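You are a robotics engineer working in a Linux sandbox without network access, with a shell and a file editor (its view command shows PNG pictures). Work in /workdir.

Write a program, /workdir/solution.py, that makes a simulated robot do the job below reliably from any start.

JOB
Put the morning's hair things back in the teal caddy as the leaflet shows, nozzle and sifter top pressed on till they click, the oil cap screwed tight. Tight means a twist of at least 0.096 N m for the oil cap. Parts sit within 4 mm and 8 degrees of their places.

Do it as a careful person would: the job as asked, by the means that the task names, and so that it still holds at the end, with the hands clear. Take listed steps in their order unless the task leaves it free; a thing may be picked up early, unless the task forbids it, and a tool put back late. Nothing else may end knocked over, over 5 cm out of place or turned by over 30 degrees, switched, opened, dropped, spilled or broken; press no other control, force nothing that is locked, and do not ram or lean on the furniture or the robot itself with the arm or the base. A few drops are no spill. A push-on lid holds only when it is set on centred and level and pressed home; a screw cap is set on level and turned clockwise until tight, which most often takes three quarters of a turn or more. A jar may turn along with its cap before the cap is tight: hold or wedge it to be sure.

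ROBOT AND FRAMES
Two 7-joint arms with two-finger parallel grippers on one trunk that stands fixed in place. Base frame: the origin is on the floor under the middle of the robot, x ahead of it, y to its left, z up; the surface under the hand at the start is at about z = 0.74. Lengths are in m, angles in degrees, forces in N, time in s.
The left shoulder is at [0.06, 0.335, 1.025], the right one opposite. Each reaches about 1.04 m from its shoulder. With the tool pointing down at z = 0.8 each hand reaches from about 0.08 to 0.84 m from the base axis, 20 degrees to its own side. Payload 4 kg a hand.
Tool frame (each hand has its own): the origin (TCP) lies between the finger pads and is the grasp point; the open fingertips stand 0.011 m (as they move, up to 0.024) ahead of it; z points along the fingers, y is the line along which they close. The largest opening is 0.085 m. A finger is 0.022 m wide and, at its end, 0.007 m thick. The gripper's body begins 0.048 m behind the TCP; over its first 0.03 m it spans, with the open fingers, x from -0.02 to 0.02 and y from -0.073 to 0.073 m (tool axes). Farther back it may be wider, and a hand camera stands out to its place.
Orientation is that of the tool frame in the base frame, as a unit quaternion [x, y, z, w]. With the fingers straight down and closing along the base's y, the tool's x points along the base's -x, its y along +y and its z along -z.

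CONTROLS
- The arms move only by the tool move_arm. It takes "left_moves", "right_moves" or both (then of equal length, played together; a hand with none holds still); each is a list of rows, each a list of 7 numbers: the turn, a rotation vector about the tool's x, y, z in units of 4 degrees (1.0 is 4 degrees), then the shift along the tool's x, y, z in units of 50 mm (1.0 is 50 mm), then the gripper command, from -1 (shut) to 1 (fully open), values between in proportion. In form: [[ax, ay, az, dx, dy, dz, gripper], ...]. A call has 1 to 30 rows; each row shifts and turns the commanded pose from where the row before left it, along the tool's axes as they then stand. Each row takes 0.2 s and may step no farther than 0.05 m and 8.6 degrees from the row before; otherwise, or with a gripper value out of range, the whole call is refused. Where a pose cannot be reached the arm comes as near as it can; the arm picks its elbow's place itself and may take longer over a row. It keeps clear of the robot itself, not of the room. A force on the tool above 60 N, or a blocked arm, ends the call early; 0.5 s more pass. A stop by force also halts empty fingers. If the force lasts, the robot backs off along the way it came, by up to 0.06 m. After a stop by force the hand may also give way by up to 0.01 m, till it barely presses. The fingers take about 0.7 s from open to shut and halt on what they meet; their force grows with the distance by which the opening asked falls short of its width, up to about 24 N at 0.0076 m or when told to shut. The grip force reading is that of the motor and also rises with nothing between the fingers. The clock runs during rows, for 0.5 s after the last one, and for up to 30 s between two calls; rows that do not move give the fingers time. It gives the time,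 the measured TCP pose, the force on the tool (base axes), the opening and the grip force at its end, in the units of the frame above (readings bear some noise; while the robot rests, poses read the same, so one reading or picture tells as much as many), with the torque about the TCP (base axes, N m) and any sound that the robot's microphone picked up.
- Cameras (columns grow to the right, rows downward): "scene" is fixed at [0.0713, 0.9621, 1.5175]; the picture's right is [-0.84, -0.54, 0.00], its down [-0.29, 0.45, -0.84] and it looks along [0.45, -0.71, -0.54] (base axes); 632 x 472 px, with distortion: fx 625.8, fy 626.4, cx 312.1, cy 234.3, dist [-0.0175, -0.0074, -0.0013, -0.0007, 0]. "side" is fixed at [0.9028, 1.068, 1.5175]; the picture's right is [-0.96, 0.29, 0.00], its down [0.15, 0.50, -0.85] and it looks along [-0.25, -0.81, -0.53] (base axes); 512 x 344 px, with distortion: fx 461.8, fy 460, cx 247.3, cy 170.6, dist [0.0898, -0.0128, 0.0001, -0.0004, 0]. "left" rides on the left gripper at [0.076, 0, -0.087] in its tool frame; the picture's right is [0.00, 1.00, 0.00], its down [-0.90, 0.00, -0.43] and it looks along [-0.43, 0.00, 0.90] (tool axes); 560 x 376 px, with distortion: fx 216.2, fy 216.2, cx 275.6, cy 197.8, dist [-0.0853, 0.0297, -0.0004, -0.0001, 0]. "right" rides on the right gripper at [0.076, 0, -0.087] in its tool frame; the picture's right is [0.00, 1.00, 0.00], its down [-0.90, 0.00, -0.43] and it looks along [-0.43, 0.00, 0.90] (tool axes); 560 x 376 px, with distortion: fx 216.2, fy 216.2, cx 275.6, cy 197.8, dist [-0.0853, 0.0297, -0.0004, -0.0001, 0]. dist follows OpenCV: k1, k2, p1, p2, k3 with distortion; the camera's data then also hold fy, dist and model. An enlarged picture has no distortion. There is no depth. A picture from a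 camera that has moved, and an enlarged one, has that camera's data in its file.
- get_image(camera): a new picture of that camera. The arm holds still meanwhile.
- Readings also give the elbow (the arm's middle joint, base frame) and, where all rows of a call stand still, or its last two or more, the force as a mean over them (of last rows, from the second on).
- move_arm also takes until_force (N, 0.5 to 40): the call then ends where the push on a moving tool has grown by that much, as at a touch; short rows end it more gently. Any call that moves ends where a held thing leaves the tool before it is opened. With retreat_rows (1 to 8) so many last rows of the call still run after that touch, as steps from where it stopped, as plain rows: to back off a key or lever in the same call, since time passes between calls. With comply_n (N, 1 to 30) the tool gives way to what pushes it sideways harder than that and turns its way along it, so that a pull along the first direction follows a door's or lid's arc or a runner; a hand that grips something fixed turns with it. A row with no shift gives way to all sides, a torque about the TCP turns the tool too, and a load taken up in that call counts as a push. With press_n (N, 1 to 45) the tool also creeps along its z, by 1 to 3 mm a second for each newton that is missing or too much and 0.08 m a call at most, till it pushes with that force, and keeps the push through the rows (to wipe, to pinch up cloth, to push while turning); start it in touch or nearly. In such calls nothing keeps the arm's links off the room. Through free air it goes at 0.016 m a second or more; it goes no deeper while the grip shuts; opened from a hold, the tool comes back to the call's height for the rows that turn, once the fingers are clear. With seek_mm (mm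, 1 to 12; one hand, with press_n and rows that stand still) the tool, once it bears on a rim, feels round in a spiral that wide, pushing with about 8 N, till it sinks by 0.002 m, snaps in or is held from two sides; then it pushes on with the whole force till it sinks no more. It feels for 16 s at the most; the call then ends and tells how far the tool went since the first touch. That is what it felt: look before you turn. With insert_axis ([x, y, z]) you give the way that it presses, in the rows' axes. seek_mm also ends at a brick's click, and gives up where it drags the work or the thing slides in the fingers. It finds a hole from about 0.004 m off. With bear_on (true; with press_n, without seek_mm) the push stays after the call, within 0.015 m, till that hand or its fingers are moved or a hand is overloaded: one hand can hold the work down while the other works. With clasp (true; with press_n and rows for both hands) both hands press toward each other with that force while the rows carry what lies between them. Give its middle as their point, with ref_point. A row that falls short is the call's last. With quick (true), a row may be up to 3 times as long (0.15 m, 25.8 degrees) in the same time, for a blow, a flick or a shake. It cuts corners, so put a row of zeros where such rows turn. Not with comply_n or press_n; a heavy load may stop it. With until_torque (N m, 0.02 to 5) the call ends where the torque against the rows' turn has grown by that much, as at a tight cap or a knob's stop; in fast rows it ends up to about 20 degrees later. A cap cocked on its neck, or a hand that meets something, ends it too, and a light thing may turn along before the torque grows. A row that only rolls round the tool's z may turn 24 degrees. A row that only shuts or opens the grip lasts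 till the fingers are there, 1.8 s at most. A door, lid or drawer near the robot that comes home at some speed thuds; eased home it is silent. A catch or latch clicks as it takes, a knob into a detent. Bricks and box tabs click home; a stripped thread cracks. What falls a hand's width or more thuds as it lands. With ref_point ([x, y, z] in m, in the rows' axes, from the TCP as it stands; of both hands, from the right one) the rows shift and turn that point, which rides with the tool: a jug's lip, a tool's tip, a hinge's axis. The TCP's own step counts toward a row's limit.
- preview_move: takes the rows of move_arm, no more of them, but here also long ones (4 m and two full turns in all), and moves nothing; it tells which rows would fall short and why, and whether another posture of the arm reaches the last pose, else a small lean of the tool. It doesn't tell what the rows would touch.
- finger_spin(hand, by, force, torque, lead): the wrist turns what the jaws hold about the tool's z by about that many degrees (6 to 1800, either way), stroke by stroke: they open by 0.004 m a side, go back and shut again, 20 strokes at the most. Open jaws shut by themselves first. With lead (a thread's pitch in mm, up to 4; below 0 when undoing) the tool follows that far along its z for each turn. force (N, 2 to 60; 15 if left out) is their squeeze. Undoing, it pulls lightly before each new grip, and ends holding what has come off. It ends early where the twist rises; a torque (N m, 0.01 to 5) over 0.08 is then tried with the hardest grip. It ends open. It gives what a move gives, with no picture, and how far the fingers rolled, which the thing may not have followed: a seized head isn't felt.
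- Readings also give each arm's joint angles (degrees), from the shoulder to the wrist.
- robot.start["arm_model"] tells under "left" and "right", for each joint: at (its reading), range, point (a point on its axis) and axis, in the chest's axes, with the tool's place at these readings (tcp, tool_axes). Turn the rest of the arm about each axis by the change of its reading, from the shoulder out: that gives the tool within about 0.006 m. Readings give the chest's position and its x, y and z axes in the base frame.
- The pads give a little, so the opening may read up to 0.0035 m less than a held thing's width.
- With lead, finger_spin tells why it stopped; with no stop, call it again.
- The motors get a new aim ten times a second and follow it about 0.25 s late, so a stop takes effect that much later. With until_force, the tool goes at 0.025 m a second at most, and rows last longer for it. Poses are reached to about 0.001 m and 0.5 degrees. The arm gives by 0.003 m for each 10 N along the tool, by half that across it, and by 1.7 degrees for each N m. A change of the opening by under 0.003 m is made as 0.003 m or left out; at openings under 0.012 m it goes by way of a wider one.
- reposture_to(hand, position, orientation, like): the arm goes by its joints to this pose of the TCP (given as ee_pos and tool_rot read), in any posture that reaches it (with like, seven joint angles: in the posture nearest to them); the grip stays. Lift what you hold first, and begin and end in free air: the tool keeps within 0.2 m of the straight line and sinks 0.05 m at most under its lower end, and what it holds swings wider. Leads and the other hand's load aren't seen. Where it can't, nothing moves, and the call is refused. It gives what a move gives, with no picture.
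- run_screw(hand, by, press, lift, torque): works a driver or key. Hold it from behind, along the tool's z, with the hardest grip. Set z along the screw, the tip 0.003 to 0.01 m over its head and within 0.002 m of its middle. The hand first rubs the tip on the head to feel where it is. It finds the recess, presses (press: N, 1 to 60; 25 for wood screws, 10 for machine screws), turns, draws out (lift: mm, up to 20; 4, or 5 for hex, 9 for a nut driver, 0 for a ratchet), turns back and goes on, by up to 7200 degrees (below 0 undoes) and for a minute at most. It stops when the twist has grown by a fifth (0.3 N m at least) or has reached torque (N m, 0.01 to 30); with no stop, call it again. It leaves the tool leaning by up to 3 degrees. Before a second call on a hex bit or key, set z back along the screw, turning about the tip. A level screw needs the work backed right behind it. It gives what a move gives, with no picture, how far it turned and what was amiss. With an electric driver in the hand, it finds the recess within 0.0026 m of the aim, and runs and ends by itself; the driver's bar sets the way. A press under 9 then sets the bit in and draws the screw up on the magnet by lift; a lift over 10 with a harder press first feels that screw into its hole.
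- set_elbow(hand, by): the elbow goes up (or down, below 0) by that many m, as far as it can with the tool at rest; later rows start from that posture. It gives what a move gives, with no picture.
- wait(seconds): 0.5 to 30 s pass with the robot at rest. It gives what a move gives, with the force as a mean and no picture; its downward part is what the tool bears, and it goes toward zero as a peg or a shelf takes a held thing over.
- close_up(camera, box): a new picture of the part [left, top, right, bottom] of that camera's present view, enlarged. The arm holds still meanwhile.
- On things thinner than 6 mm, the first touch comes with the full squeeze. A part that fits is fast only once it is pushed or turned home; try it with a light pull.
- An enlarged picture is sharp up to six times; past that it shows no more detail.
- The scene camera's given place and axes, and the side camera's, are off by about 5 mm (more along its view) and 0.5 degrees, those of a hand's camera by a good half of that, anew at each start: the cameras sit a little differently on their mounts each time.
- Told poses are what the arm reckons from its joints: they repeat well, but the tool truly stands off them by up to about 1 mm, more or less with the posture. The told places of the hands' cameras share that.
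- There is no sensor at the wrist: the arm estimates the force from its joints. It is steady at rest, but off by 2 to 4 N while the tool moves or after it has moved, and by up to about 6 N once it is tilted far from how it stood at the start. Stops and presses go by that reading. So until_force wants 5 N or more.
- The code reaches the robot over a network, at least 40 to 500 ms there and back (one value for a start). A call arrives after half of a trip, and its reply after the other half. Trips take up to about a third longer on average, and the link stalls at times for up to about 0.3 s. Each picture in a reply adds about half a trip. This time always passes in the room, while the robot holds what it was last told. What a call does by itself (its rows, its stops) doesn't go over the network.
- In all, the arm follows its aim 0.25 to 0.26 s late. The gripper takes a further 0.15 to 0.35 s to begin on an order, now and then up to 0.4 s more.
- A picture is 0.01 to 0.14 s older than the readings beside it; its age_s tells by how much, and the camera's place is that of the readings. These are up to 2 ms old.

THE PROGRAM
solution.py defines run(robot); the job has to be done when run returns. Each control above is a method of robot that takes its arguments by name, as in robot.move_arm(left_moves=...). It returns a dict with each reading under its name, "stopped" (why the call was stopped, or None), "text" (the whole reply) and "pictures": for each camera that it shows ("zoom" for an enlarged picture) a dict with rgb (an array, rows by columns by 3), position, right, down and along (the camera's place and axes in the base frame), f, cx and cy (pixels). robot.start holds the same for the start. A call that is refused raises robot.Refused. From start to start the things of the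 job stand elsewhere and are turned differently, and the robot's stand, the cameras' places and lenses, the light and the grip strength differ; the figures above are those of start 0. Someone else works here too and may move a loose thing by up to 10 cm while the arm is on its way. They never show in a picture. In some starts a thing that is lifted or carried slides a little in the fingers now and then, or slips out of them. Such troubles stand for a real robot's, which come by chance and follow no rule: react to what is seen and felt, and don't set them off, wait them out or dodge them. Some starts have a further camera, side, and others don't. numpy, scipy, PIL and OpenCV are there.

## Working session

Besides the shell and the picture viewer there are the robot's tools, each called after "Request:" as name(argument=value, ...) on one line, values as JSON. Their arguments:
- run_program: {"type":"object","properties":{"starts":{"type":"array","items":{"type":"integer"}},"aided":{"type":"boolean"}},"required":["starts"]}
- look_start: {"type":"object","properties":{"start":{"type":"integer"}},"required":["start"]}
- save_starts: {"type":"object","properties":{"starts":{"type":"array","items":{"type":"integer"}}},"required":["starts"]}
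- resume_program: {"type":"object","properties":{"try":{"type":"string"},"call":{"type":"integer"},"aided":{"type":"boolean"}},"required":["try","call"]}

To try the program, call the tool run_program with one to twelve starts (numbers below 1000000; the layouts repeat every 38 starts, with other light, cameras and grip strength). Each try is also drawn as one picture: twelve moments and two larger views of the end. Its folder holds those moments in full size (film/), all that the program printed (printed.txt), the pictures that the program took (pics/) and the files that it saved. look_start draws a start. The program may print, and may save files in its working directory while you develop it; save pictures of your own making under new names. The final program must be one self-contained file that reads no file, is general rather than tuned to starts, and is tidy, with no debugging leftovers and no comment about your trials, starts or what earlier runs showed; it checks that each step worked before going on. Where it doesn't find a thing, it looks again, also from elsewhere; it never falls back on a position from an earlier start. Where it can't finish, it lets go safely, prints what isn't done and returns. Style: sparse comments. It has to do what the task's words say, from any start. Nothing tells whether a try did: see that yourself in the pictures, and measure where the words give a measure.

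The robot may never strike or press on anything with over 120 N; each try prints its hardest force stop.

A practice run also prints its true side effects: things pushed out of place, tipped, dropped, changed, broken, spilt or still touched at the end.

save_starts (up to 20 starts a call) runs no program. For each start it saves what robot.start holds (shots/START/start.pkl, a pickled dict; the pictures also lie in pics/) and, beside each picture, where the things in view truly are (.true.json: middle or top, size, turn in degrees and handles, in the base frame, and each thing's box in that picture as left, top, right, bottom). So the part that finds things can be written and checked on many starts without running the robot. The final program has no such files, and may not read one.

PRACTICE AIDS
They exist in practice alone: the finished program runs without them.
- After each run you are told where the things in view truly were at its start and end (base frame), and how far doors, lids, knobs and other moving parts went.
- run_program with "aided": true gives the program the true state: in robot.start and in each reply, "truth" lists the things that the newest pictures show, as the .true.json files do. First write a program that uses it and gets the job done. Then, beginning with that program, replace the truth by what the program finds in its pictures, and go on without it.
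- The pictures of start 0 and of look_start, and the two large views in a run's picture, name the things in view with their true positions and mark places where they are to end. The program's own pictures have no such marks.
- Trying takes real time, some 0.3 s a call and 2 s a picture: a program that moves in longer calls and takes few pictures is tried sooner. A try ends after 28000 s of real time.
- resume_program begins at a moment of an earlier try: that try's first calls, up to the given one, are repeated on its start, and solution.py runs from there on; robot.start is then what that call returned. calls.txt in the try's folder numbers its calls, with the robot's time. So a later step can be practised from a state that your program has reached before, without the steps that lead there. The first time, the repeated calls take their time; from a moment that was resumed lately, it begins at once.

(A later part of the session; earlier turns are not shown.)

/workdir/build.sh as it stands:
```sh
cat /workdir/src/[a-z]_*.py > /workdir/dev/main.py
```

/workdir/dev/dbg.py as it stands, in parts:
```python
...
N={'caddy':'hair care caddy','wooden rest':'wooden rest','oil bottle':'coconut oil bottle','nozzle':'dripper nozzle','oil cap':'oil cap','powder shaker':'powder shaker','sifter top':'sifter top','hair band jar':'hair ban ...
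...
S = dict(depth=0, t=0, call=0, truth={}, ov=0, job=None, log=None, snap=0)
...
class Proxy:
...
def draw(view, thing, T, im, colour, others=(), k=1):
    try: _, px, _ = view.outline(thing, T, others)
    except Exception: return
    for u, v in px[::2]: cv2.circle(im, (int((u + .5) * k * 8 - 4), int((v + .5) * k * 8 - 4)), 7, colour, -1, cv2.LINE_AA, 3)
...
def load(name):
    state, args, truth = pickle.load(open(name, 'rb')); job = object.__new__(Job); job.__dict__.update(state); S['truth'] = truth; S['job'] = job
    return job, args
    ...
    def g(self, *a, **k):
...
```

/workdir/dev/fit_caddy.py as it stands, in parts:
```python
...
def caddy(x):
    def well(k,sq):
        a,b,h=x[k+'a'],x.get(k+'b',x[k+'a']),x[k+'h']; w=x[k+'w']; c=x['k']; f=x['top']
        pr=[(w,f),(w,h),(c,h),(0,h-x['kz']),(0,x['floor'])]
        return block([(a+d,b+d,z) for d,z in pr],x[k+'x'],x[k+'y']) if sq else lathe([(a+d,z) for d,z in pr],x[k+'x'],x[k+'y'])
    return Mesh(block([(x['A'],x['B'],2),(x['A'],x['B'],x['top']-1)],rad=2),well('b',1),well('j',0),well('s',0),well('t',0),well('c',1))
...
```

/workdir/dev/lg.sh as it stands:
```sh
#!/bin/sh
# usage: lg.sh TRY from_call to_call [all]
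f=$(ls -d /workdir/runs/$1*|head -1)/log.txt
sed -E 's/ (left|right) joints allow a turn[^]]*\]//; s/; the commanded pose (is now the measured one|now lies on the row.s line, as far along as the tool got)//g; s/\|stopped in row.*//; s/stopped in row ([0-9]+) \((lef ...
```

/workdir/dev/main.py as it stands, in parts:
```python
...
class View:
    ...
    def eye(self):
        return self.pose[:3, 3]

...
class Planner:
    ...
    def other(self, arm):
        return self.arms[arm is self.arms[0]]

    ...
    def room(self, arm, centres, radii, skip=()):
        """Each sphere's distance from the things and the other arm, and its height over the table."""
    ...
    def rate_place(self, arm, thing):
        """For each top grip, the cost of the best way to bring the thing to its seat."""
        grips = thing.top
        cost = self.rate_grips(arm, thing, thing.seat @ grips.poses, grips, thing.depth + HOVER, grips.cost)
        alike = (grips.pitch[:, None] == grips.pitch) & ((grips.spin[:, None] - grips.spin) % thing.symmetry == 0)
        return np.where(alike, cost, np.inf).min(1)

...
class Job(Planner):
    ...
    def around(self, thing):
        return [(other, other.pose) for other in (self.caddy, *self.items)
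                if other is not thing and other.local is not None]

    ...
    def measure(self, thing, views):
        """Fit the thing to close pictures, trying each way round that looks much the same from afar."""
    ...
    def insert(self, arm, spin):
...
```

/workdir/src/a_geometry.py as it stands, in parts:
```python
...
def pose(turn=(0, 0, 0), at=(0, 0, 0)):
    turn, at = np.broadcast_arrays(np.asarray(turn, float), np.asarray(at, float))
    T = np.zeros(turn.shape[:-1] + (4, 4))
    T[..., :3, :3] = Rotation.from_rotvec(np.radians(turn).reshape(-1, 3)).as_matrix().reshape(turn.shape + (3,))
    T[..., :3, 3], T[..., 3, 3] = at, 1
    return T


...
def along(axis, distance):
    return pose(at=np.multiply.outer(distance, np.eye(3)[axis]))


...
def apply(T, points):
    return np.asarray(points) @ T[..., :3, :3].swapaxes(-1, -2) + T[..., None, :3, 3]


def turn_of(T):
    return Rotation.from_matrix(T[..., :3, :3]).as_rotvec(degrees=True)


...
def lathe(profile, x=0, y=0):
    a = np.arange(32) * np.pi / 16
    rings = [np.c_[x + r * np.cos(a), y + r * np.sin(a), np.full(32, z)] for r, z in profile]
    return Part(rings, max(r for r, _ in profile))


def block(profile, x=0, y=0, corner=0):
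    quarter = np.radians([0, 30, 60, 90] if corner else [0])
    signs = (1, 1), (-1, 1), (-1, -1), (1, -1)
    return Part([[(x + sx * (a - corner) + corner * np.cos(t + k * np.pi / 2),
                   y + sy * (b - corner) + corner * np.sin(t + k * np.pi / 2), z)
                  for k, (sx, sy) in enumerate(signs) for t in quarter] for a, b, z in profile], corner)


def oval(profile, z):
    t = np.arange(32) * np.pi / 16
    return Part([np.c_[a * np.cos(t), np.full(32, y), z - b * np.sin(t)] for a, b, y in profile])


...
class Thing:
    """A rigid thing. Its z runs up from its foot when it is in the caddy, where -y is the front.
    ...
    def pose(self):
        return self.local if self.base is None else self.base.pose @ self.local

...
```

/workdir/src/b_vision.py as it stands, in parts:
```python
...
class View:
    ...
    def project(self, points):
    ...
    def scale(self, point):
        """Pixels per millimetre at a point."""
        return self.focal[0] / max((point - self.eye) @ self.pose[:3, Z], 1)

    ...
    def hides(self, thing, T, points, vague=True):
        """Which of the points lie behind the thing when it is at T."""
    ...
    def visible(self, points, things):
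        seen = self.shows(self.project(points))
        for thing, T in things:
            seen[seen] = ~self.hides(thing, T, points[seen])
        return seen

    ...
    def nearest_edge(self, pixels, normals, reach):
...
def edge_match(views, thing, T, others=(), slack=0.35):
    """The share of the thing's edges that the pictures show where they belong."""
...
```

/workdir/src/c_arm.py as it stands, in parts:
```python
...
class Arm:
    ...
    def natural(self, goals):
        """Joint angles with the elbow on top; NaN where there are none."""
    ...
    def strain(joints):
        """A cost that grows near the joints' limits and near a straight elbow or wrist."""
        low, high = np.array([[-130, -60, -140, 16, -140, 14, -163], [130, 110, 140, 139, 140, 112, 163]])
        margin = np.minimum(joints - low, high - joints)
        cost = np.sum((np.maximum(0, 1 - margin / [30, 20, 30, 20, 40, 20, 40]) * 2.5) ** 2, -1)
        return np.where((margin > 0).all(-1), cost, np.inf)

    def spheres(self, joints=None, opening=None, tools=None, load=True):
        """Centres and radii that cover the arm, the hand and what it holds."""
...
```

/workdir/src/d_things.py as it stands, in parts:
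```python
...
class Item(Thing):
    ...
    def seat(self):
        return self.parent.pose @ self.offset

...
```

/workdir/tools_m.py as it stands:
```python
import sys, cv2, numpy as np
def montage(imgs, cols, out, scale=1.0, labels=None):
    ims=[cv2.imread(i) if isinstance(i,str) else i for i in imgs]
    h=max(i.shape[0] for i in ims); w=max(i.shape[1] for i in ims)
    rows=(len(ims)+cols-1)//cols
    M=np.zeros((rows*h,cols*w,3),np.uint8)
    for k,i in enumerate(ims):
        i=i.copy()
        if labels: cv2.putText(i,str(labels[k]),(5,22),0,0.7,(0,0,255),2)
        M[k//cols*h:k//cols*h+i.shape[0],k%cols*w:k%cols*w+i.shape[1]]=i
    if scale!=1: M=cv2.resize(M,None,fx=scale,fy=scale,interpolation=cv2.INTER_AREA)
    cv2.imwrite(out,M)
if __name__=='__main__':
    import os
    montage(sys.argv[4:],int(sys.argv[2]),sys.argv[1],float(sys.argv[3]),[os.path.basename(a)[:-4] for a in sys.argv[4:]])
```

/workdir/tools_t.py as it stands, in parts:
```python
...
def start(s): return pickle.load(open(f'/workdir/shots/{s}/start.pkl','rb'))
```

```bash
cd /workdir; sh dev/lg.sh 016_start4 235 260 all | head -70; ls runs/016_start4/snap | tail -20
```

```text
c235 > close_up camera=left box=[201, 147, 347, 245] 
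c235 fit hairbrush moved [0.5 -0.7 0.4] [-0.4 -0.4 0. ] match [0.7, 0.32] 075_hairbrush
c235 close_on left hairbrush Grips [-0. -0.9 139.7] 
c236 > left=1 -> [448.4 40. 965.5] o=62.4 F=[-1.8 1.6 1. ] Tz=0.12 q=[7 28 2 115 -71 60 -45] 
c237 > left=1 -> [449.9 36.9 963.5] o=62.4 F=[-1.9 2.8 1.3] Tz=0.14 q=[7 29 1 115 -72 59 -44] 
c238 > left=1 -> [448.9 36.5 963.7] o=62.4 F=[-2.3 2.7 1.7] Tz=0.20 q=[7 28 1 115 -72 59 -44] 
c239 > left=7 until_force=8 -> [449. -17.4 924.7] o=62.4 F=[-1.4 2.2 -1.1] Tz=0.04 q=[12 34 -2 115 -80 52 -39] 
c240 > left=1 -> [449.8 -16.9 925.3] o=46.1 F=[-0.5 2.8 -0.5] Tz=-0.06 q=[12 34 -2 115 -80 52 -38] 
c240 = close_on None [hairbrush at [449.7 -67.3 903.6] err [-0.3 -0.3 -1.4] yaw_err -0.6 tilt 62.6/61]
c240 take left hairbrush 
c240 = take None [hairbrush at [450.2 -67.3 903.6] err [0.2 -0.3 -1.4] yaw_err -0.6 tilt 62.6/61] [hairbrush at [450.2 -67.3 903.6] err [0.2 -0.3 -1.4] yaw_err -0.6 tilt 62.6/61 age 0]
c241 > right=1 -> [450. -90.4 909.3] o=55.9 F=[1.6 2.5 0.3] Tz=0.08 q=[9 26 -4 110 -41 45 107] 
c242 > right=3 -> [450. -124.5 968.7] o=55.9 F=[1.4 0.6 0.8] Tz=-0.20 q=[6 19 -2 107 -36 55 104] 
c243 > wait seconds=0.5 
c244 > close_up camera=right box=[91, 34, 458, 281] 
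c245 > close_up camera=left box=[122, 159, 422, 360] 
c245 fit hairbrush moved [-0.5 -0.2 0.9] [3.4 0.3 0.2] match [0.68, 0.66] 076_hairbrush
c245 drive right [310. -340. 1070.] 
c246 > right=10 -> [309.7 -340. 1069.7] o=55.9 F=[0.4 0.3 -0.2] Tz=-0.19 q=[1 -8 3 110 0 78 103] 
c246 = advance None [hairbrush at [449.8 -68.1 904.2] err [-0.2 -1.1 -0.8] yaw_err -0.7 tilt 59.2/61]
c246 advance hairbrush 
c246 choose_seat left hairbrush 077_choose_seat
c246 = choose_seat None
c246 set_down left 
c247 > close_up camera=left box=[113, 154, 432, 369] 
c247 measure_held left (View) 078_measure_held
c247 fit hairbrush moved [0.2 -1.9 -4.5] [-0.2 -0. 0.4] match [0.78] 077_hairbrush
c247 = measure_held True [hairbrush at [449.8 -73. 903.5] err [-0.2 -6. -1.5] yaw_err -0.4 tilt 59.5/61]
c247 choose_stand left hairbrush [0. -84.8 748. ] 079_choose_stand
c247 raised Trouble there is no room to set the hairbrush down
c247 recover 
c247 advance hairbrush 
c247 choose_seat left hairbrush 080_choose_seat
c247 = choose_seat None
c247 set_down left 
c248 > close_up camera=left box=[120, 156, 425, 361] 
c248 measure_held left (View) 081_measure_held
c248 fit hairbrush moved [0. -0. 0.3] [-0.3 0. 0.1] match [0.72] 078_hairbrush
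c248 = measure_held True [hairbrush at [449.8 -72.8 903.8] err [-0.2 -5.8 -1.2] yaw_err -0.4 tilt 59.7/61]
c248 choose_stand left hairbrush [0. -84.8 748. ] 082_choose_stand
c248 raised Trouble there is no room to set the hairbrush down
c248 recover 
c248 advance hairbrush 
c248 choose_seat left hairbrush 083_choose_seat
c248 = choose_seat None
c248 set_down left 
c249 > close_up camera=left box=[120, 156, 425, 361] 
c249 measure_held left (View) 084_measure_held
c249 fit hairbrush moved [0. -0.1 -0.7] [0.6 -0. 0.2] match [0.75] 079_hairbrush
c249 = measure_held True [hairbrush at [449.8 -73.5 903.5] err [-0.2 -6.5 -1.5] yaw_err -0.3 tilt 59.2/61]
c249 choose_stand left hairbrush [0. -84.8 748. ] 085_choose_stand
c249 raised Trouble there is no room to set the hairbrush down
c249 recover 
c249 advance hairbrush 
c249 choose_seat left hairbrush 086_choose_seat
c249 = choose_seat None
c249 set_down left 
c250 > close_up camera=left box=[120, 156, 425, 360] 
c250 measure_held left (View) 087_measure_held
c250 fit hairbrush moved [-0. 0.1 0.3] [-0.2 0. -0. ] match [0.74] 080_hairbrush
c250 = measure_held True [hairbrush at [449.8 -73.2 903.6] err [-0.2 -6.2 -1.4] yaw_err -0.3 tilt 59.4/61]
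c250 choose_stand left hairbrush [0. -84.8 748. ] 088_choose_stand
c250 raised Trouble there is no room to set the hairbrush down
c250 Traceback (most recent call last):
069_measure_held.pkl
070_check_seated.pkl
071_choose_pick.pkl
072_notice.pkl
073_choose_pick.pkl
074_measure.pkl
075_choose_handover.pkl
076_measure_held.pkl
077_choose_seat.pkl
078_measure_held.pkl
079_choose_stand.pkl
080_choose_seat.pkl
081_measure_held.pkl
082_choose_stand.pkl
083_choose_seat.pkl
084_measure_held.pkl
085_choose_stand.pkl
086_choose_seat.pkl
087_measure_held.pkl
088_choose_stand.pkl
```

```bash
cd /workdir && sh build.sh && cat > /tmp/a.py <<'EOF'
import sys; sys.path.insert(0,'/workdir/dev')
from dbg import *
job,(arm,th)=load('runs/016_start4/snap/077_choose_seat.pkl')
print(job.caddy.pose[:3,3], turn_of(job.caddy.pose), th.seat[:3,3], job.back)
for a in job.arms:
    c=job.rate_place(a,th); print(a.name); print(np.c_[th.top.spin,th.top.pitch,c].T)
    tools=th.seat@th.top.poses
    for lift in 0,75:
        j=a.natural(along(Z,lift)@tools); print(lift, np.round(j).astype(float)[:, [1,3,4,5,6]].T)
tool=th.seat@inv(th.local)
print(inv(th.local))
for T in tool, tool@along(Z,-th.top.back), along(Z,75)@tool:
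    j=arm.natural(T); print(j, arm.strain(j), [v.min() for v in job.room(arm,*arm.spheres(j,62,T,False),[th,job.other(arm)])])
EOF
python /tmp/a.py
```

```text
[672.5  20.  740.4] [ -0.    0.  -90.2] [714.7  64.9 754.4] 809.9228853611862
left
[[ 90.   90.   90.   90.   90.   90.   90.   90.   90.  270.  270.  270.  270.  270.  270.  270.  270.  270. ]
 [-32.  -24.  -16.   -8.    0.    8.   16.   24.   32.  -32.  -24.  -16.   -8.    0.    8.   16.   24.   32. ]
 [ 13.6   9.6   6.8   6.    inf   inf   inf   inf   inf   inf   inf   inf   inf   inf   1.5   3.2   7.1  12.7]]
0 [[ 44.  47.  51.  58.  69.  nan  nan  nan  nan  nan  nan  nan  nan  69.  58.  51.  47.  44.]
 [ 79.  69.  57.  41.  16.  nan  nan  nan  nan  nan  nan  nan  nan  16.  41.  57.  69.  79.]
 [ 29.  15.   8.   3.  -0.  nan  nan  nan  nan  nan  nan  nan  nan  -0.   3.   8.  15.  29.]
 [ 31.  44.  58.  74.  95.  nan  nan  nan  nan  nan  nan  nan  nan  95.  74.  58.  44.  31.]
 [131. 145. 152. 156. 158.  nan  nan  nan  nan  nan  nan  nan  nan -22. -24. -28. -35. -49.]]
75 [[ 39.  43.  48.  57.  nan  nan  nan  nan  nan  nan  nan  nan  nan  nan  57.  48.  43.  39.]
 [ 74.  62.  48.  29.  nan  nan  nan  nan  nan  nan  nan  nan  nan  nan  29.  48.  62.  74.]
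 [ 22.  13.   7.   3.  nan  nan  nan  nan  nan  nan  nan  nan  nan  nan   3.   7.  13.  22.]
 [ 41.  54.  69.  86.  nan  nan  nan  nan  nan  nan  nan  nan  nan  nan  86.  69.  54.  41.]
 [138. 148. 154. 157.  nan  nan  nan  nan  nan  nan  nan  nan  nan  nan -23. -26. -32. -42.]]
right
[[ 90.   90.   90.   90.   90.   90.   90.   90.   90.  270.  270.  270.  270.  270.  270.  270.  270.  270. ]
 [-32.  -24.  -16.   -8.    0.    8.   16.   24.   32.  -32.  -24.  -16.   -8.    0.    8.   16.   24.   32. ]
 [ 12.9   8.2   inf   inf   inf   inf   inf   inf   inf   inf   inf   inf   inf   inf   inf   inf   7.1  12.6]]
0 [[ 53.  57.  64.  nan  nan  nan  nan  nan  nan  nan  nan  nan  nan  nan  nan  64.  57.  53.]
 [ 59.  47.  29.  nan  nan  nan  nan  nan  nan  nan  nan  nan  nan  nan  nan  29.  47.  59.]
 [ 28.  17.   9.  nan  nan  nan  nan  nan  nan  nan  nan  nan  nan  nan  nan   9.  17.  28.]
 [ 46.  58.  74.  nan  nan  nan  nan  nan  nan  nan  nan  nan  nan  nan  nan  74.  58.  46.]
 [125. 136. 143.  nan  nan  nan  nan  nan  nan  nan  nan  nan  nan  nan  nan -37. -44. -55.]]
75 [[ 50.  55.  67.  nan  nan  nan  nan  nan  nan  nan  nan  nan  nan  nan  nan  67.  55.  50.]
 [ 52.  37.   8.  nan  nan  nan  nan  nan  nan  nan  nan  nan  nan  nan  nan   8.  37.  52.]
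 [ 24.  15.   9.  nan  nan  nan  nan  nan  nan  nan  nan  nan  nan  nan  nan   9.  15.  24.]
 [ 55.  69.  91.  nan  nan  nan  nan  nan  nan  nan  nan  nan  nan  nan  nan  91.  69.  55.]
 [131. 140. 146.  nan  nan  nan  nan  nan  nan  nan  nan  nan  nan  nan  nan -34. -40. -49.]]
[[  0.    1.    0.    0.2]
 [  1.   -0.    0.1   2.8]
 [  0.1   0.   -1.  138.4]
 [  0.    0.    0.    1. ]]
[ 22.4  61.9   0.   32.    1.2  81.5 -22.1] 0.24475433125170792 [np.float64(46.25544107851967), np.float64(133.3698957849483)]
[ 22.5  61.1   0.   19.6   1.2  94.8 -21.9] 4.313820951122773 [np.float64(75.15272464691726), np.float64(210.6144713286135)]
[ 22.4  63.7   0.   14.3   1.2  97.5 -21.7] inf [np.float64(77.21838516066715), np.float64(208.3698957849483)]
```

View /workdir/runs/016_start4/ov/077_hairbrush.jpg

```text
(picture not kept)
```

```bash
cd /workdir && ls runs/016_start4/ov | tail -12; ls runs/016_start1/ov | grep -n brush; ls runs/015_start31/ov | grep brush; python - <<'EOF'
import json,glob
t=json.load(open(glob.glob('shots/4/pics/*scene.true.json')[0]))
t=t if isinstance(t,list) else t.get('things',t)
for x in t: print({k:x[k] for k in x if k in('name','size','centre','yaw','tilt')})
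import pickle
s=pickle.load(open('shots/4/start.pkl','rb')); print(s['arm_model']['left']['range'])
EOF
python tools_m.py /tmp/m.png 1 1 runs/016_start4/ov/074_hairbrush.jpg runs/016_start4/ov/075_hairbrush.jpg runs/016_start4/ov/076_hairbrush.jpg
```

```text
069_caddy.jpg
070_hair_band_jar.jpg
071_hair_band_jar.jpg
072_hairbrush.jpg
073_hairbrush.jpg
074_hairbrush.jpg
075_hairbrush.jpg
076_hairbrush.jpg
077_hairbrush.jpg
078_hairbrush.jpg
079_hairbrush.jpg
080_hairbrush.jpg
75:075_hairbrush.jpg
76:076_hairbrush.jpg
77:077_hairbrush.jpg
78:078_hairbrush.jpg
79:079_hairbrush.jpg
81:081_hairbrush.jpg
83:083_hairbrush.jpg
84:084_hairbrush.jpg
074_hairbrush.jpg
075_hairbrush.jpg
076_hairbrush.jpg
077_hairbrush.jpg
078_hairbrush.jpg
080_hairbrush.jpg
082_hairbrush.jpg
083_hairbrush.jpg
{'name': 'hair care caddy', 'centre': [0.673, 0.02, 0.774], 'size': [0.24, 0.14, 0.069], 'yaw': -90.0, 'tilt': 0}
{'name': 'coconut oil bottle', 'centre': [0.531, 0.024, 0.794], 'size': [0.04, 0.04, 0.108], 'yaw': -150.0, 'tilt': 0}
{'name': 'powder shaker', 'centre': [0.778, 0.024, 0.798], 'size': [0.042, 0.042, 0.117], 'yaw': -93.0, 'tilt': 0}
{'name': 'hair band jar', 'centre': [0.697, -0.318, 0.769], 'size': [0.054, 0.054, 0.058], 'yaw': 72.0, 'tilt': 0}
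{'name': 'small hairbrush', 'centre': [0.664, -0.206, 0.752], 'size': [0.046, 0.025, 0.17], 'yaw': -71.0, 'tilt': 90}
{'name': 'wide-tooth comb', 'centre': [0.632, 0.308, 0.759], 'size': [0.04, 0.006, 0.175], 'yaw': -113.0, 'tilt': 90}
{'name': 'dripper nozzle', 'centre': [0.649, 0.243, 0.76], 'size': [0.02, 0.02, 0.029], 'yaw': -166.0, 'tilt': 0}
{'name': 'oil cap', 'centre': [0.784, 0.118, 0.762], 'size': [0.03, 0.03, 0.044], 'yaw': 32.0, 'tilt': 0}
{'name': 'sifter top', 'centre': [0.535, -0.07, 0.75], 'size': [0.042, 0.042, 0.02], 'yaw': -79.0, 'tilt': 0}
{'name': 'wooden rest', 'centre': [0.623, 0.287, 0.748], 'size': [0.1, 0.18, 0.016], 'yaw': -113.0, 'tilt': 0}
{'name': 'medium heated roller', 'centre': [0.638, 0.51, 0.771], 'size': [0.031, 0.031, 0.062], 'yaw': 90.0, 'tilt': 0}
[[-175.0, 175.0], [-126.0, 126.0], [-175.0, 175.0], [2.0, 145.0], [-175.0, 175.0], [-117.0, 117.0], [-175.0, 175.0]]
```

View /tmp/m.png

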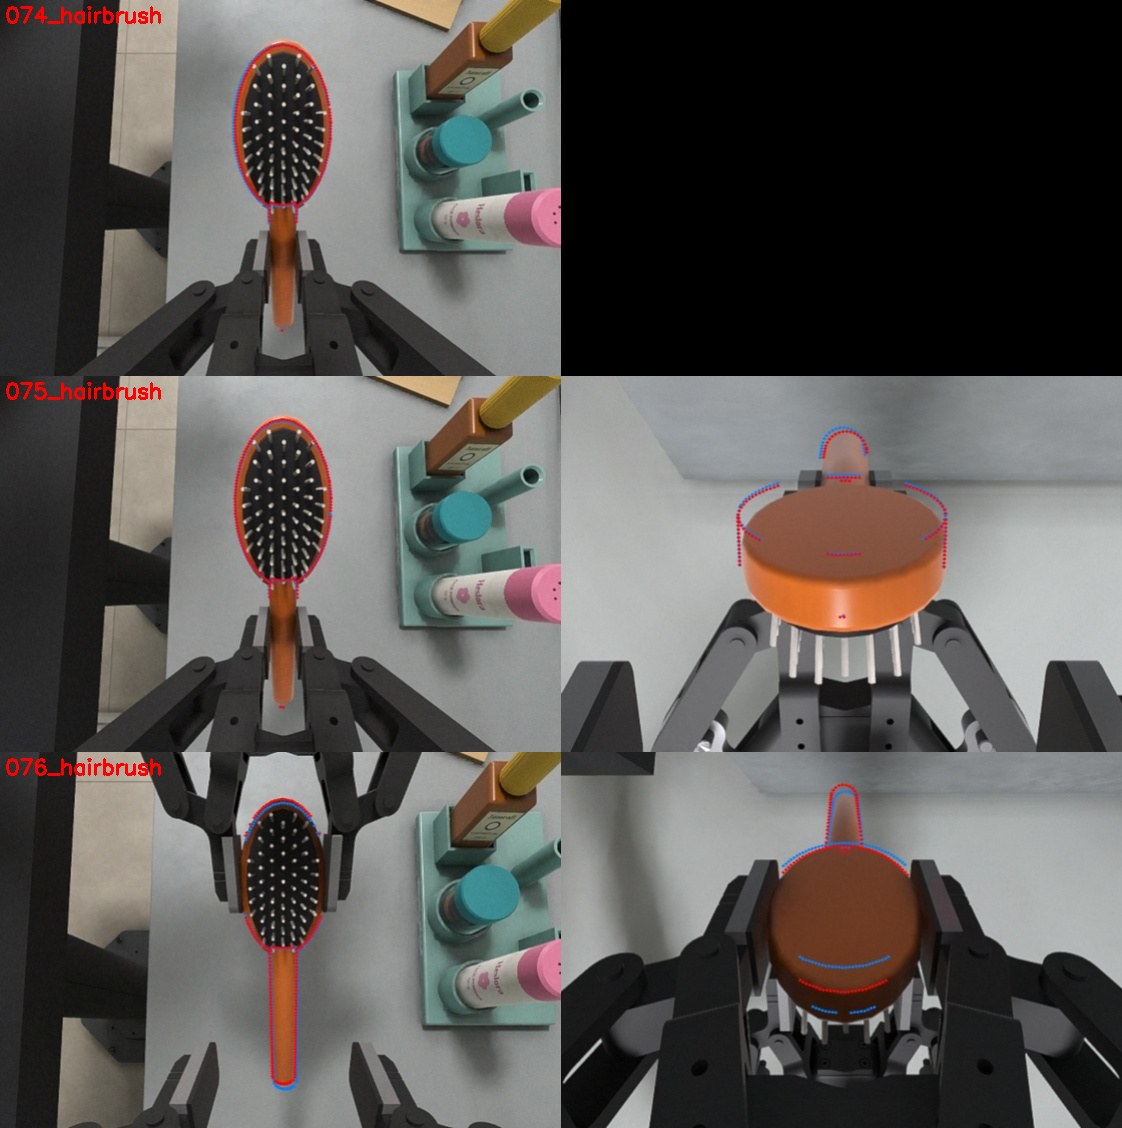

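```bash
cd /workdir && cat > dev/fit_shape.py <<'EOF'
import sys; sys.path.insert(0,'/workdir/dev')
from dbg import *
import glob
def samples(name, pats=('runs/01[56]*/snap/*_measure.pkl','runs/01[56]*/snap/*_measure_held.pkl')):
    out=[]
    for f in sorted(sum((glob.glob(p) for p in pats),[])):
        job,a=load(f)
        th=a[0].held if isinstance(a[0],Arm) else a[0]
        if th.name!=name: continue
        for t in (job.caddy,*job.items):
            if not hasattr(t,'solid'): t.solid=np.ones(len(t.faces),bool)
        tr=dict(S['truth'][N[name]])
        T=th.pose
        if not isinstance(a[0],Arm):
            try: job.measure(*a); T=th.pose
            except Trouble: continue
        out.append(dict(f=f,views=a[1],T=T,others=job.around(th),tr=tr,held=isinstance(a[0],Arm)))
    return out
def outl(view,thing,T,others):
    corners = apply(T, thing.points)
    facing = np.sum(thing.normals @ T[:3, :3].T * (corners[thing.faces[:, 0]] - view.eye), 1) < 0
    a, b = facing[thing.sides.T]
    edges = thing.edges[(a != b) | (thing.creased & a)]
    pixels = view.project(corners)
    course = pixels[edges[:, 1]] - pixels[edges[:, 0]]
    lengths = norm(course, axis=1).clip(1e-6, 1500); total = np.cumsum(lengths)
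    spots = np.arange(0.5, total[-1], np.clip(total[-1] / 600, 1.5, 8))
    k = np.searchsorted(total, spots); share = ((total[k] - spots) / lengths[k])[:, None]
    e=edges[k]; points = thing.points[e[:, 0]] * share + thing.points[e[:, 1]] * (1 - share)
    seen = view.visible(apply(T, points), others)
    seen[seen] = ~view.hides(thing, T, apply(T, points[seen]), vague=False)
    c=course[k[seen]]
    return e[seen],share[seen],c[:, ::-1] * [1, -1] / norm(c, axis=1, keepdims=True)
def solve(make,p0,ps,sm,iters=(4,3,2,2,1.5,1.5),sig=0.7):
    p0=np.array(p0,float); p=p0.copy(); n=len(p); ps=np.array(ps,float)
    th=make(p); mid=(th.points.min(0)+th.points.max(0))/2
    for s in sm:   # start from the true centre
        s['T']=pose(at=1000*np.array(s['tr']['centre'])-apply(s['T'],[mid])[0])@s['T']; s['x']=np.zeros(6)
    for reach in iters:
        th=make(p); nud=[make(p+0.02*np.eye(n)[i]).points for i in range(n)]
        H=np.zeros((n+6*len(sm),)*2); g=np.zeros(len(H))
        H[:n,:n]=np.diag(1/ps**2); g[:n]=(p0-p)/ps**2
        for j,s in enumerate(sm):
            def P(x): return s['T']@pose(at=mid)@pose(x[3:],x[:3])@pose(at=-mid)
            T=P(s['x']); idx=np.r_[np.arange(n),n+6*j+np.arange(6)]
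            pr=np.array([sig]*3+[2.0 if s['held'] else 0.5]*2+[3]) 
            H[idx[n:],idx[n:]]+=1/pr**2; g[idx[n:]]-=s['x']/pr**2
            for v in s['views']:
                e,sh,nr=outl(v,th,T,s['others'])
                if len(e)<9: continue
                def px(pts,T): return v.project(apply(T,pts[e[:,0]]*sh+pts[e[:,1]]*(1-sh)))
                u=px(th.points,T); noise=max(.5,.15*v.scale(T[:3,3]))
                off,ok=v.nearest_edge(u,nr,2*reach*noise)
                J=np.array([np.sum((px(q,T)-u)*nr,1)/.02 for q in nud]+[np.sum((px(th.points,P(s['x']+.01*d))-u)*nr,1)/.01 for d in np.eye(6)]).T/noise
                r=off/noise; w=ok*min(1,40/len(u))/(1+(r/(.6*reach))**2)
                H[np.ix_(idx,idx)]+=J.T*w@J; g[idx]+=J.T@(w*r)
        d=np.linalg.solve(H,g); p+=d[:n]
        for j,s in enumerate(sm): s['x']+=d[n+6*j:n+6*j+6]
        print(np.round(p,2).tolist())
    th=make(p)
    for s in sm:
        s['R']=s['T']@pose(at=mid)@pose(s['x'][3:],s['x'][:3])@pose(at=-mid)
        print(s['f'][5:],s['x'],[round(float(edge_match([v],th,s['R'],s['others'])),2) for v in s['views']])
    return th
def show(th,sm,out,cols=3):
    ims=[]
    for s in sm:
        for v in s['views']:
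            im=np.ascontiguousarray(v.rgb[...,::-1]).copy(); draw(v,th,s['R'],im,(0,0,255),s['others']); ims.append(cv2.resize(im,(560,376)))
    ims+=[ims[0]*0]*(-len(ims)%cols)
    cv2.imwrite(out,np.vstack([np.hstack(ims[i:i+cols]) for i in range(0,len(ims),cols)]))
EOF
cat > /tmp/b.py <<'EOF'
import sys; sys.path.insert(0,'/workdir/dev')
from fit_shape import *
sm=[s for s in samples('hairbrush') if not any(k in s['f'] for k in ('start4/snap/081','start4/snap/084','start4/snap/087'))]
def make(p):
    a,b,zc,y0,y1,bv,r,r0,z0,z1=p
    return Thing('b',[lathe([(r0,z0),(r,z1),(r,99)]),oval([(a-bv,b-bv,y0),(a,b,y0+bv),(a,b,y1-bv),(a-bv,b-bv,y1)],zc)],None,vague=[oval([(21,35,-17),(19,33,-4)],132)])
th=solve(make,[23,37.5,132,-4,8,1,8,6,0,2.5],[1,2,2,2,1,1,.5,2,.3,2],sm)
show(th,sm[-6:],'/tmp/m.png')
EOF
python /tmp/b.py
```

```text
[22.84, 37.53, 132.12, -4.0, 8.33, 0.93, 7.93, 6.12, -0.1, 2.16]
[22.75, 37.54, 132.11, -4.0, 8.69, 0.88, 7.93, 6.12, -0.1, 2.05]
[22.68, 37.53, 132.05, -4.02, 8.95, 0.83, 7.93, 6.14, -0.08, 2.14]
[22.6, 37.5, 132.0, -4.06, 9.14, 0.77, 7.94, 6.12, -0.07, 2.24]
[22.54, 37.48, 131.96, -4.1, 9.22, 0.72, 7.95, 6.17, -0.07, 2.37]
[22.48, 37.44, 131.95, -4.15, 9.27, 0.67, 7.96, 6.08, -0.07, 2.53]
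015_start31/snap/079_measure.pkl [ 0.3  0.2  0.1 -0.3 -0.1 -2.2] [0.67, 0.64]
015_start31/snap/081_measure_held.pkl [ 0.   0.1 -0.1 -0.3  0.6  0.3] [0.68]
015_start31/snap/084_measure_held.pkl [ 0.2 -0.   0.2 -0.3 -0.2 -0.2] [0.84]
015_start31/snap/086_measure_held.pkl [-0.5  0.3 -0.2 -0.4 -0.1 -1.8] [0.68]
016_start1/snap/085_measure.pkl [ 0.5 -0.7 -0.  -0.1 -0.4 -1.8] [0.52, 0.44]
016_start1/snap/087_measure_held.pkl [ 0.2 -0.2 -0.4  0.1 -0.2  0. ] [0.61]
016_start1/snap/090_measure_held.pkl [-0.1 -0.4  0.   0.6  0.3 -0. ] [0.89]
016_start1/snap/092_measure_held.pkl [-0.7 -0.4 -0.5  0.4  0.5 -2.4] [0.87]
016_start4/snap/074_measure.pkl [ 0.  -0.1 -0.3 -0.2  0.   1. ] [0.65, 0.65]
016_start4/snap/076_measure_held.pkl [-0.2  0.  -0.3 -0.4 -0.2  0.3] [0.69]
016_start4/snap/078_measure_held.pkl [-0.1  0.4 -0.   0.6 -0.   0.5] [0.61]
```

View /tmp/m.png

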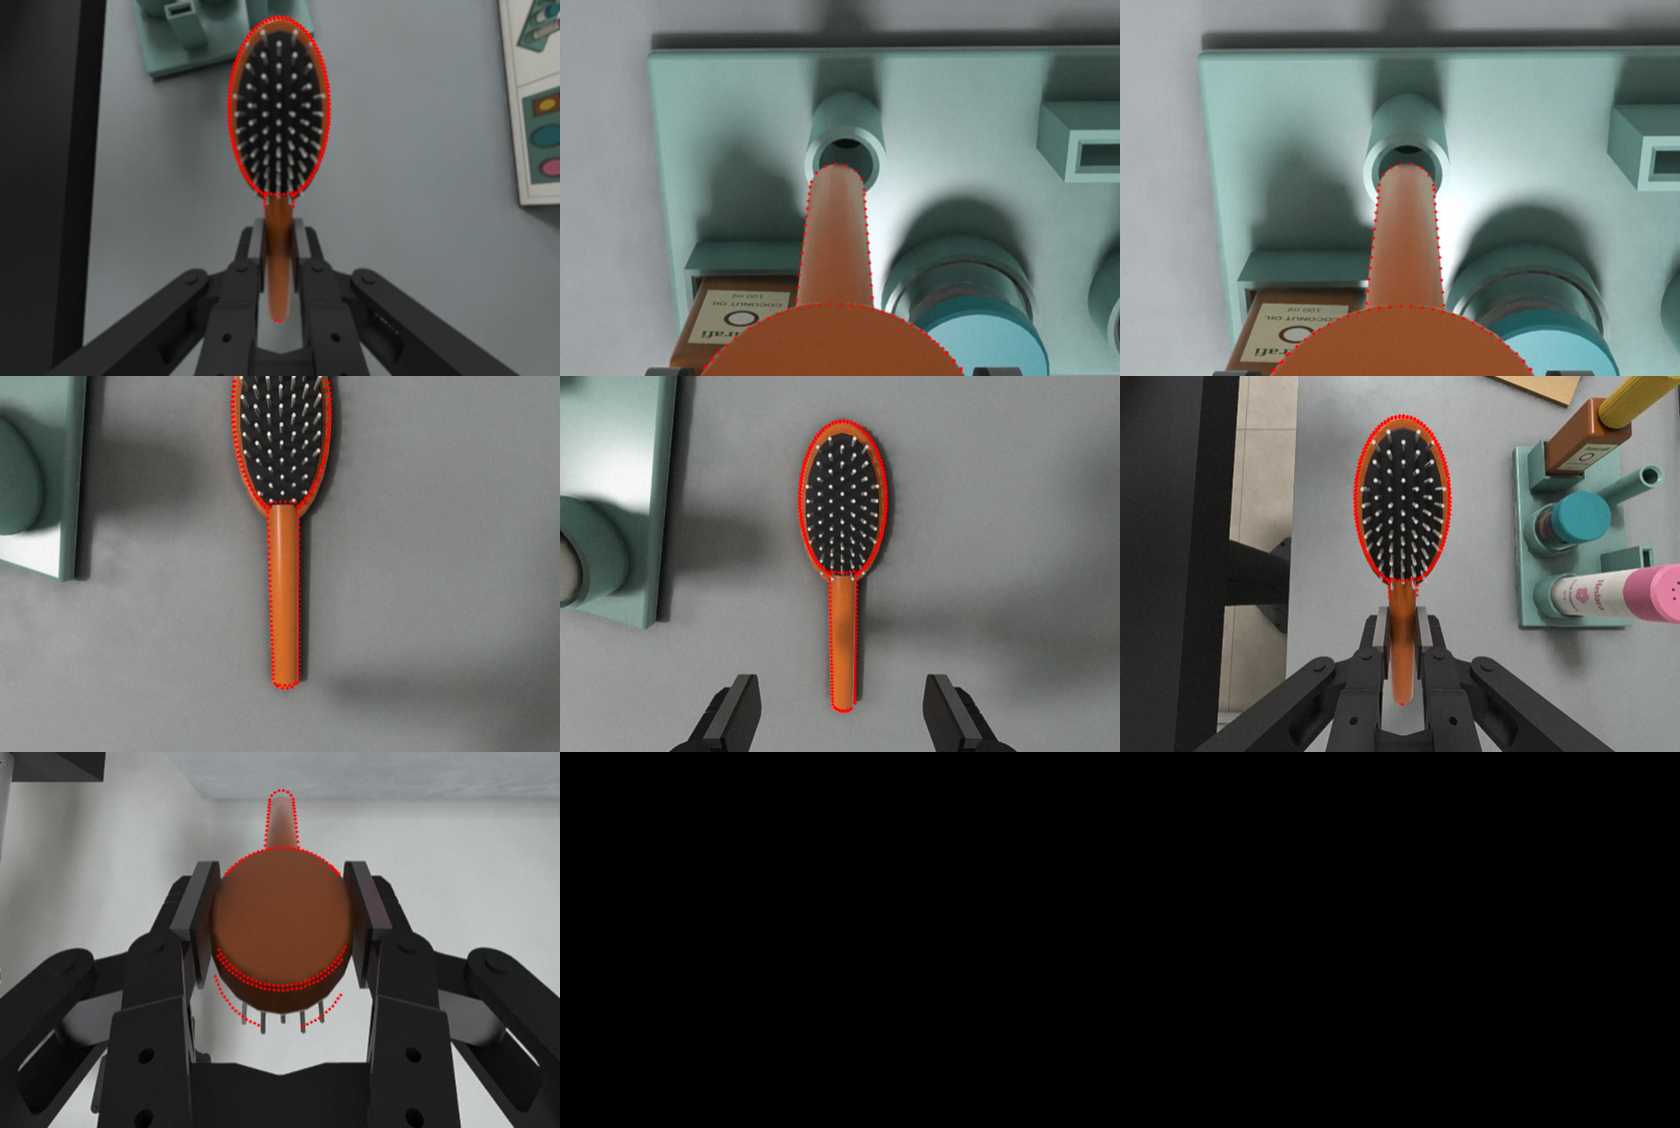

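```bash
cd /workdir && sed -i 's/\[23,37.5,132,-4,8,1,8,6,0,2.5\],\[1,2,2,2,1,1,.5,2,.3,2\]/[22.8,37.8,132,-0.5,8,1,8,6,0,2.5],[.5,1,1,2,.3,1,.5,2,.3,2]/' /tmp/b.py && python /tmp/b.py && python - <<'EOF'
import cv2
im=cv2.imread('/tmp/m.png'); import numpy as np
cv2.imwrite('/tmp/m2.png',np.hstack([cv2.resize(im[752:1128,140:420],None,fx=2,fy=2),cv2.resize(im[376:752,140:420],None,fx=2,fy=2)]))
EOF
```

```text
[22.75, 37.78, 132.03, -0.52, 8.07, 1.02, 7.93, 6.28, -0.09, 2.01]
[22.71, 37.85, 131.98, -0.55, 8.18, 1.07, 7.93, 6.25, -0.1, 1.96]
[22.69, 37.93, 131.91, -0.51, 8.34, 1.09, 7.93, 6.21, -0.1, 2.08]
[22.68, 37.98, 131.84, -0.5, 8.39, 1.12, 7.94, 6.18, -0.11, 2.12]
[22.67, 38.03, 131.8, -0.53, 8.39, 1.14, 7.96, 6.23, -0.09, 2.16]
[22.66, 38.06, 131.8, -0.58, 8.39, 1.16, 7.97, 6.26, -0.09, 2.13]
015_start31/snap/079_measure.pkl [ 0.3  0.4  0.3 -0.3 -0.3 -1.1] [0.72, 0.64]
015_start31/snap/081_measure_held.pkl [-0.   0.1 -0.   1.1  0.1 -1.4] [0.63]
015_start31/snap/084_measure_held.pkl [ 0.2 -0.   0.3 -0.2 -0.2  0.6] [0.8]
015_start31/snap/086_measure_held.pkl [-0.2  0.1 -0.3 -0.1  0.  -0.3] [0.61]
016_start1/snap/085_measure.pkl [ 0.4  0.1  0.  -0.4 -0.4 -2.4] [0.54, 0.51]
016_start1/snap/087_measure_held.pkl [-0.  -0.4 -0.1  0.5 -0.  -0.2] [0.49]
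016_start1/snap/090_measure_held.pkl [-0.1  0.2 -0.  -0.   0.3 -0.5] [0.93]
016_start1/snap/092_measure_held.pkl [-0.7  0.1 -0.7 -0.2  0.5 -2.3] [0.96]
016_start4/snap/074_measure.pkl [ 0.  -0.4  0.1  0.1  0.1  0.4] [0.66, 0.64]
016_start4/snap/076_measure_held.pkl [ 0.2 -0.2 -0.2  0.4 -0.2  1. ] [0.53]
016_start4/snap/078_measure_held.pkl [-0.1  1.2  0.2  0.5  0.   0.4] [0.54]
```

View /tmp/m2.png

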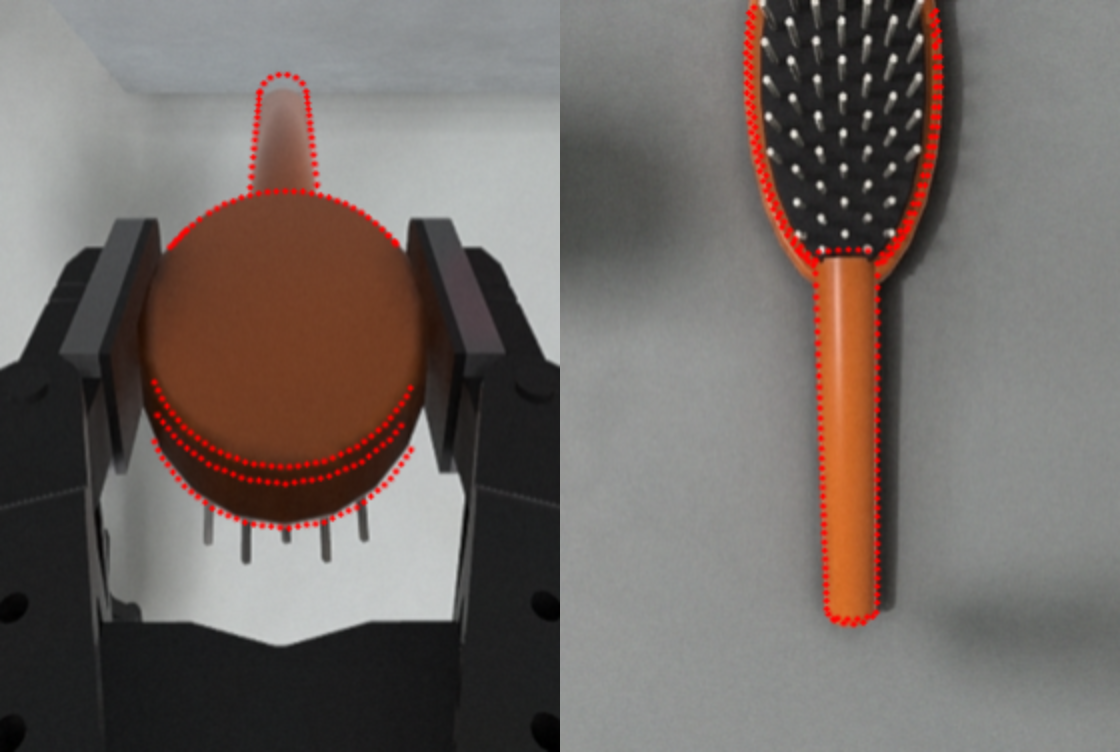

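```bash
cd /workdir && cat > /tmp/b.py <<'EOF'
import sys; sys.path.insert(0,'/workdir/dev')
from fit_shape import *
sm=[s for s in samples('hairbrush') if not any(k in s['f'] for k in ('start4/snap/081','start4/snap/084','start4/snap/087'))]
def make(p):
    a,b,zc,y0,y1,r0,z1=p
    return Thing('b',[lathe([(r0,0),(8,z1),(8,98)]),oval([(a,b,y0),(a,b,y1)],zc)],None,vague=[oval([(21,35,-17),(19,33,-4)],132)])
th=solve(make,[22.7,39,130.5,0,7.7,6.3,2],[.5,1,1,2,.3,2,2],sm)
show(th,sm[-6:],'/tmp/m.png')
sm=samples('oil bottle')
def make(p):
    a,c,h,r,H,ri,z0=p
    return Thing('b',[block([(a,a,z0),(a,a,h)],corner=c),lathe([(r,h),(r,H),(ri,H),(ri,90)])],None)
th=solve(make,[19.7,3,85,10,108,6,0],[.5,2,2,.5,.3,1,1],sm)
show(th,sm[-6:],'/tmp/m2.png')
EOF
python /tmp/b.py
```

```text
[22.71, 38.91, 130.42, -0.08, 7.73, 6.96, 1.31]
[22.78, 38.93, 130.3, -0.01, 7.78, 6.9, 1.18]
[22.83, 39.02, 130.18, 0.13, 7.74, 6.6, 1.31]
[22.87, 39.16, 130.06, 0.26, 7.72, 6.35, 1.43]
[22.9, 39.3, 129.95, 0.35, 7.68, 6.06, 1.58]
[22.94, 39.48, 129.85, 0.46, 7.65, 5.88, 1.68]
015_start31/snap/079_measure.pkl [ 0.6  0.4 -0.1 -0.2 -0.2  0.2] [0.78, 0.69]
015_start31/snap/081_measure_held.pkl [ 0.  -0.1 -0.1  1.2  0.5 -0.7] [0.87]
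015_start31/snap/084_measure_held.pkl [ 0.1  0.   0.4 -0.1 -0.2  0.3] [0.85]
015_start31/snap/086_measure_held.pkl [-0.2  0.2 -0.4 -0.4  0.  -0.1] [0.66]
016_start1/snap/085_measure.pkl [ 0.8 -0.1 -0.5 -0.2 -0.2 -0.2] [0.66, 0.61]
016_start1/snap/087_measure_held.pkl [-0.3 -0.1 -0.3  0.4  0.7  1.2] [0.83]
016_start1/snap/090_measure_held.pkl [-0.3 -0.5  0.7  0.6  0.3 -1.6] [0.84]
016_start1/snap/092_measure_held.pkl [-0.5 -0.5  0.1  0.3  0.5  0.8] [0.75]
016_start4/snap/074_measure.pkl [-0.1 -0.7 -0.6  0.4  0.  -0.2] [0.93, 0.81]
016_start4/snap/076_measure_held.pkl [-0.3 -0.1  0.4 -0.2 -0.  -0. ] [0.81]
016_start4/snap/078_measure_held.pkl [-0.1 -0.5  0.  -0.3  0.3 -0.5] [0.6]
[19.67, 2.96, 85.07, 10.02, 108.0, 6.01, 0.37]
[19.66, 2.94, 85.11, 10.04, 107.99, 6.01, 0.58]
[19.65, 2.89, 85.13, 10.05, 107.98, 6.01, 0.53]
[19.65, 2.84, 85.18, 10.06, 108.0, 6.01, 0.49]
[19.64, 2.76, 85.2, 10.06, 108.01, 6.01, 0.34]
[19.63, 2.7, 85.22, 10.07, 108.01, 6.01, 0.29]
015_start31/snap/005_measure.pkl [-0.1  0.6 -0.2  0.4 -0.1  0.3] [0.71, 0.62]
015_start31/snap/009_measure_held.pkl [-0.  -0.2  1.  -0.1  0.8 -0.1] [0.6]
015_start31/snap/011_measure_held.pkl [-0.2  0.4 -0.1  0.2 -0.3  0.2] [0.59]
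016_start0/snap/005_measure.pkl [-0.3  0.1  0.1 -0.   0.1 -0.1] [0.51, 0.47]
016_start0/snap/009_measure_held.pkl [-0.1 -0.5  0.  -0.5  0.1 -0.1] [0.55]
016_start0/snap/011_measure_held.pkl [-0.4 -0.  -0.7 -0.7  0.3  0.3] [0.69]
016_start1/snap/005_measure.pkl [ 0.4 -0.5  0.1  0.  -0.1 -0.5] [0.62, 0.65]
016_start1/snap/009_measure_held.pkl [-0.3 -0.1 -0.1 -0.2  0.4 -0.1] [0.67]
016_start1/snap/011_measure_held.pkl [ 0.1  0.3 -0.5  0.2 -0.5  0.2] [0.66]
016_start2/snap/005_measure.pkl [-0.8 -0.2 -0.5 -0.   0.5 -0.7] [0.48, 0.49]
016_start2/snap/009_measure_held.pkl [-0.  -0.1  0.5 -0.2 -0.2  1.2] [0.62]
016_start2/snap/011_measure_held.pkl [-0.3  0.4  0.5  0.1  0.4  2.1] [0.47]
016_start4/snap/005_measure.pkl [-0.9  0.5 -0.4  0.3  0.6  1.3] [0.33, 0.59]
016_start4/snap/009_measure_held.pkl [ 0.1 -0.1  0.5  0.6 -0.1  0.4] [0.42]
016_start4/snap/011_measure_held.pkl [-0.1  0.1 -0.4 -0.3  0.2  0.9] [0.37]
```

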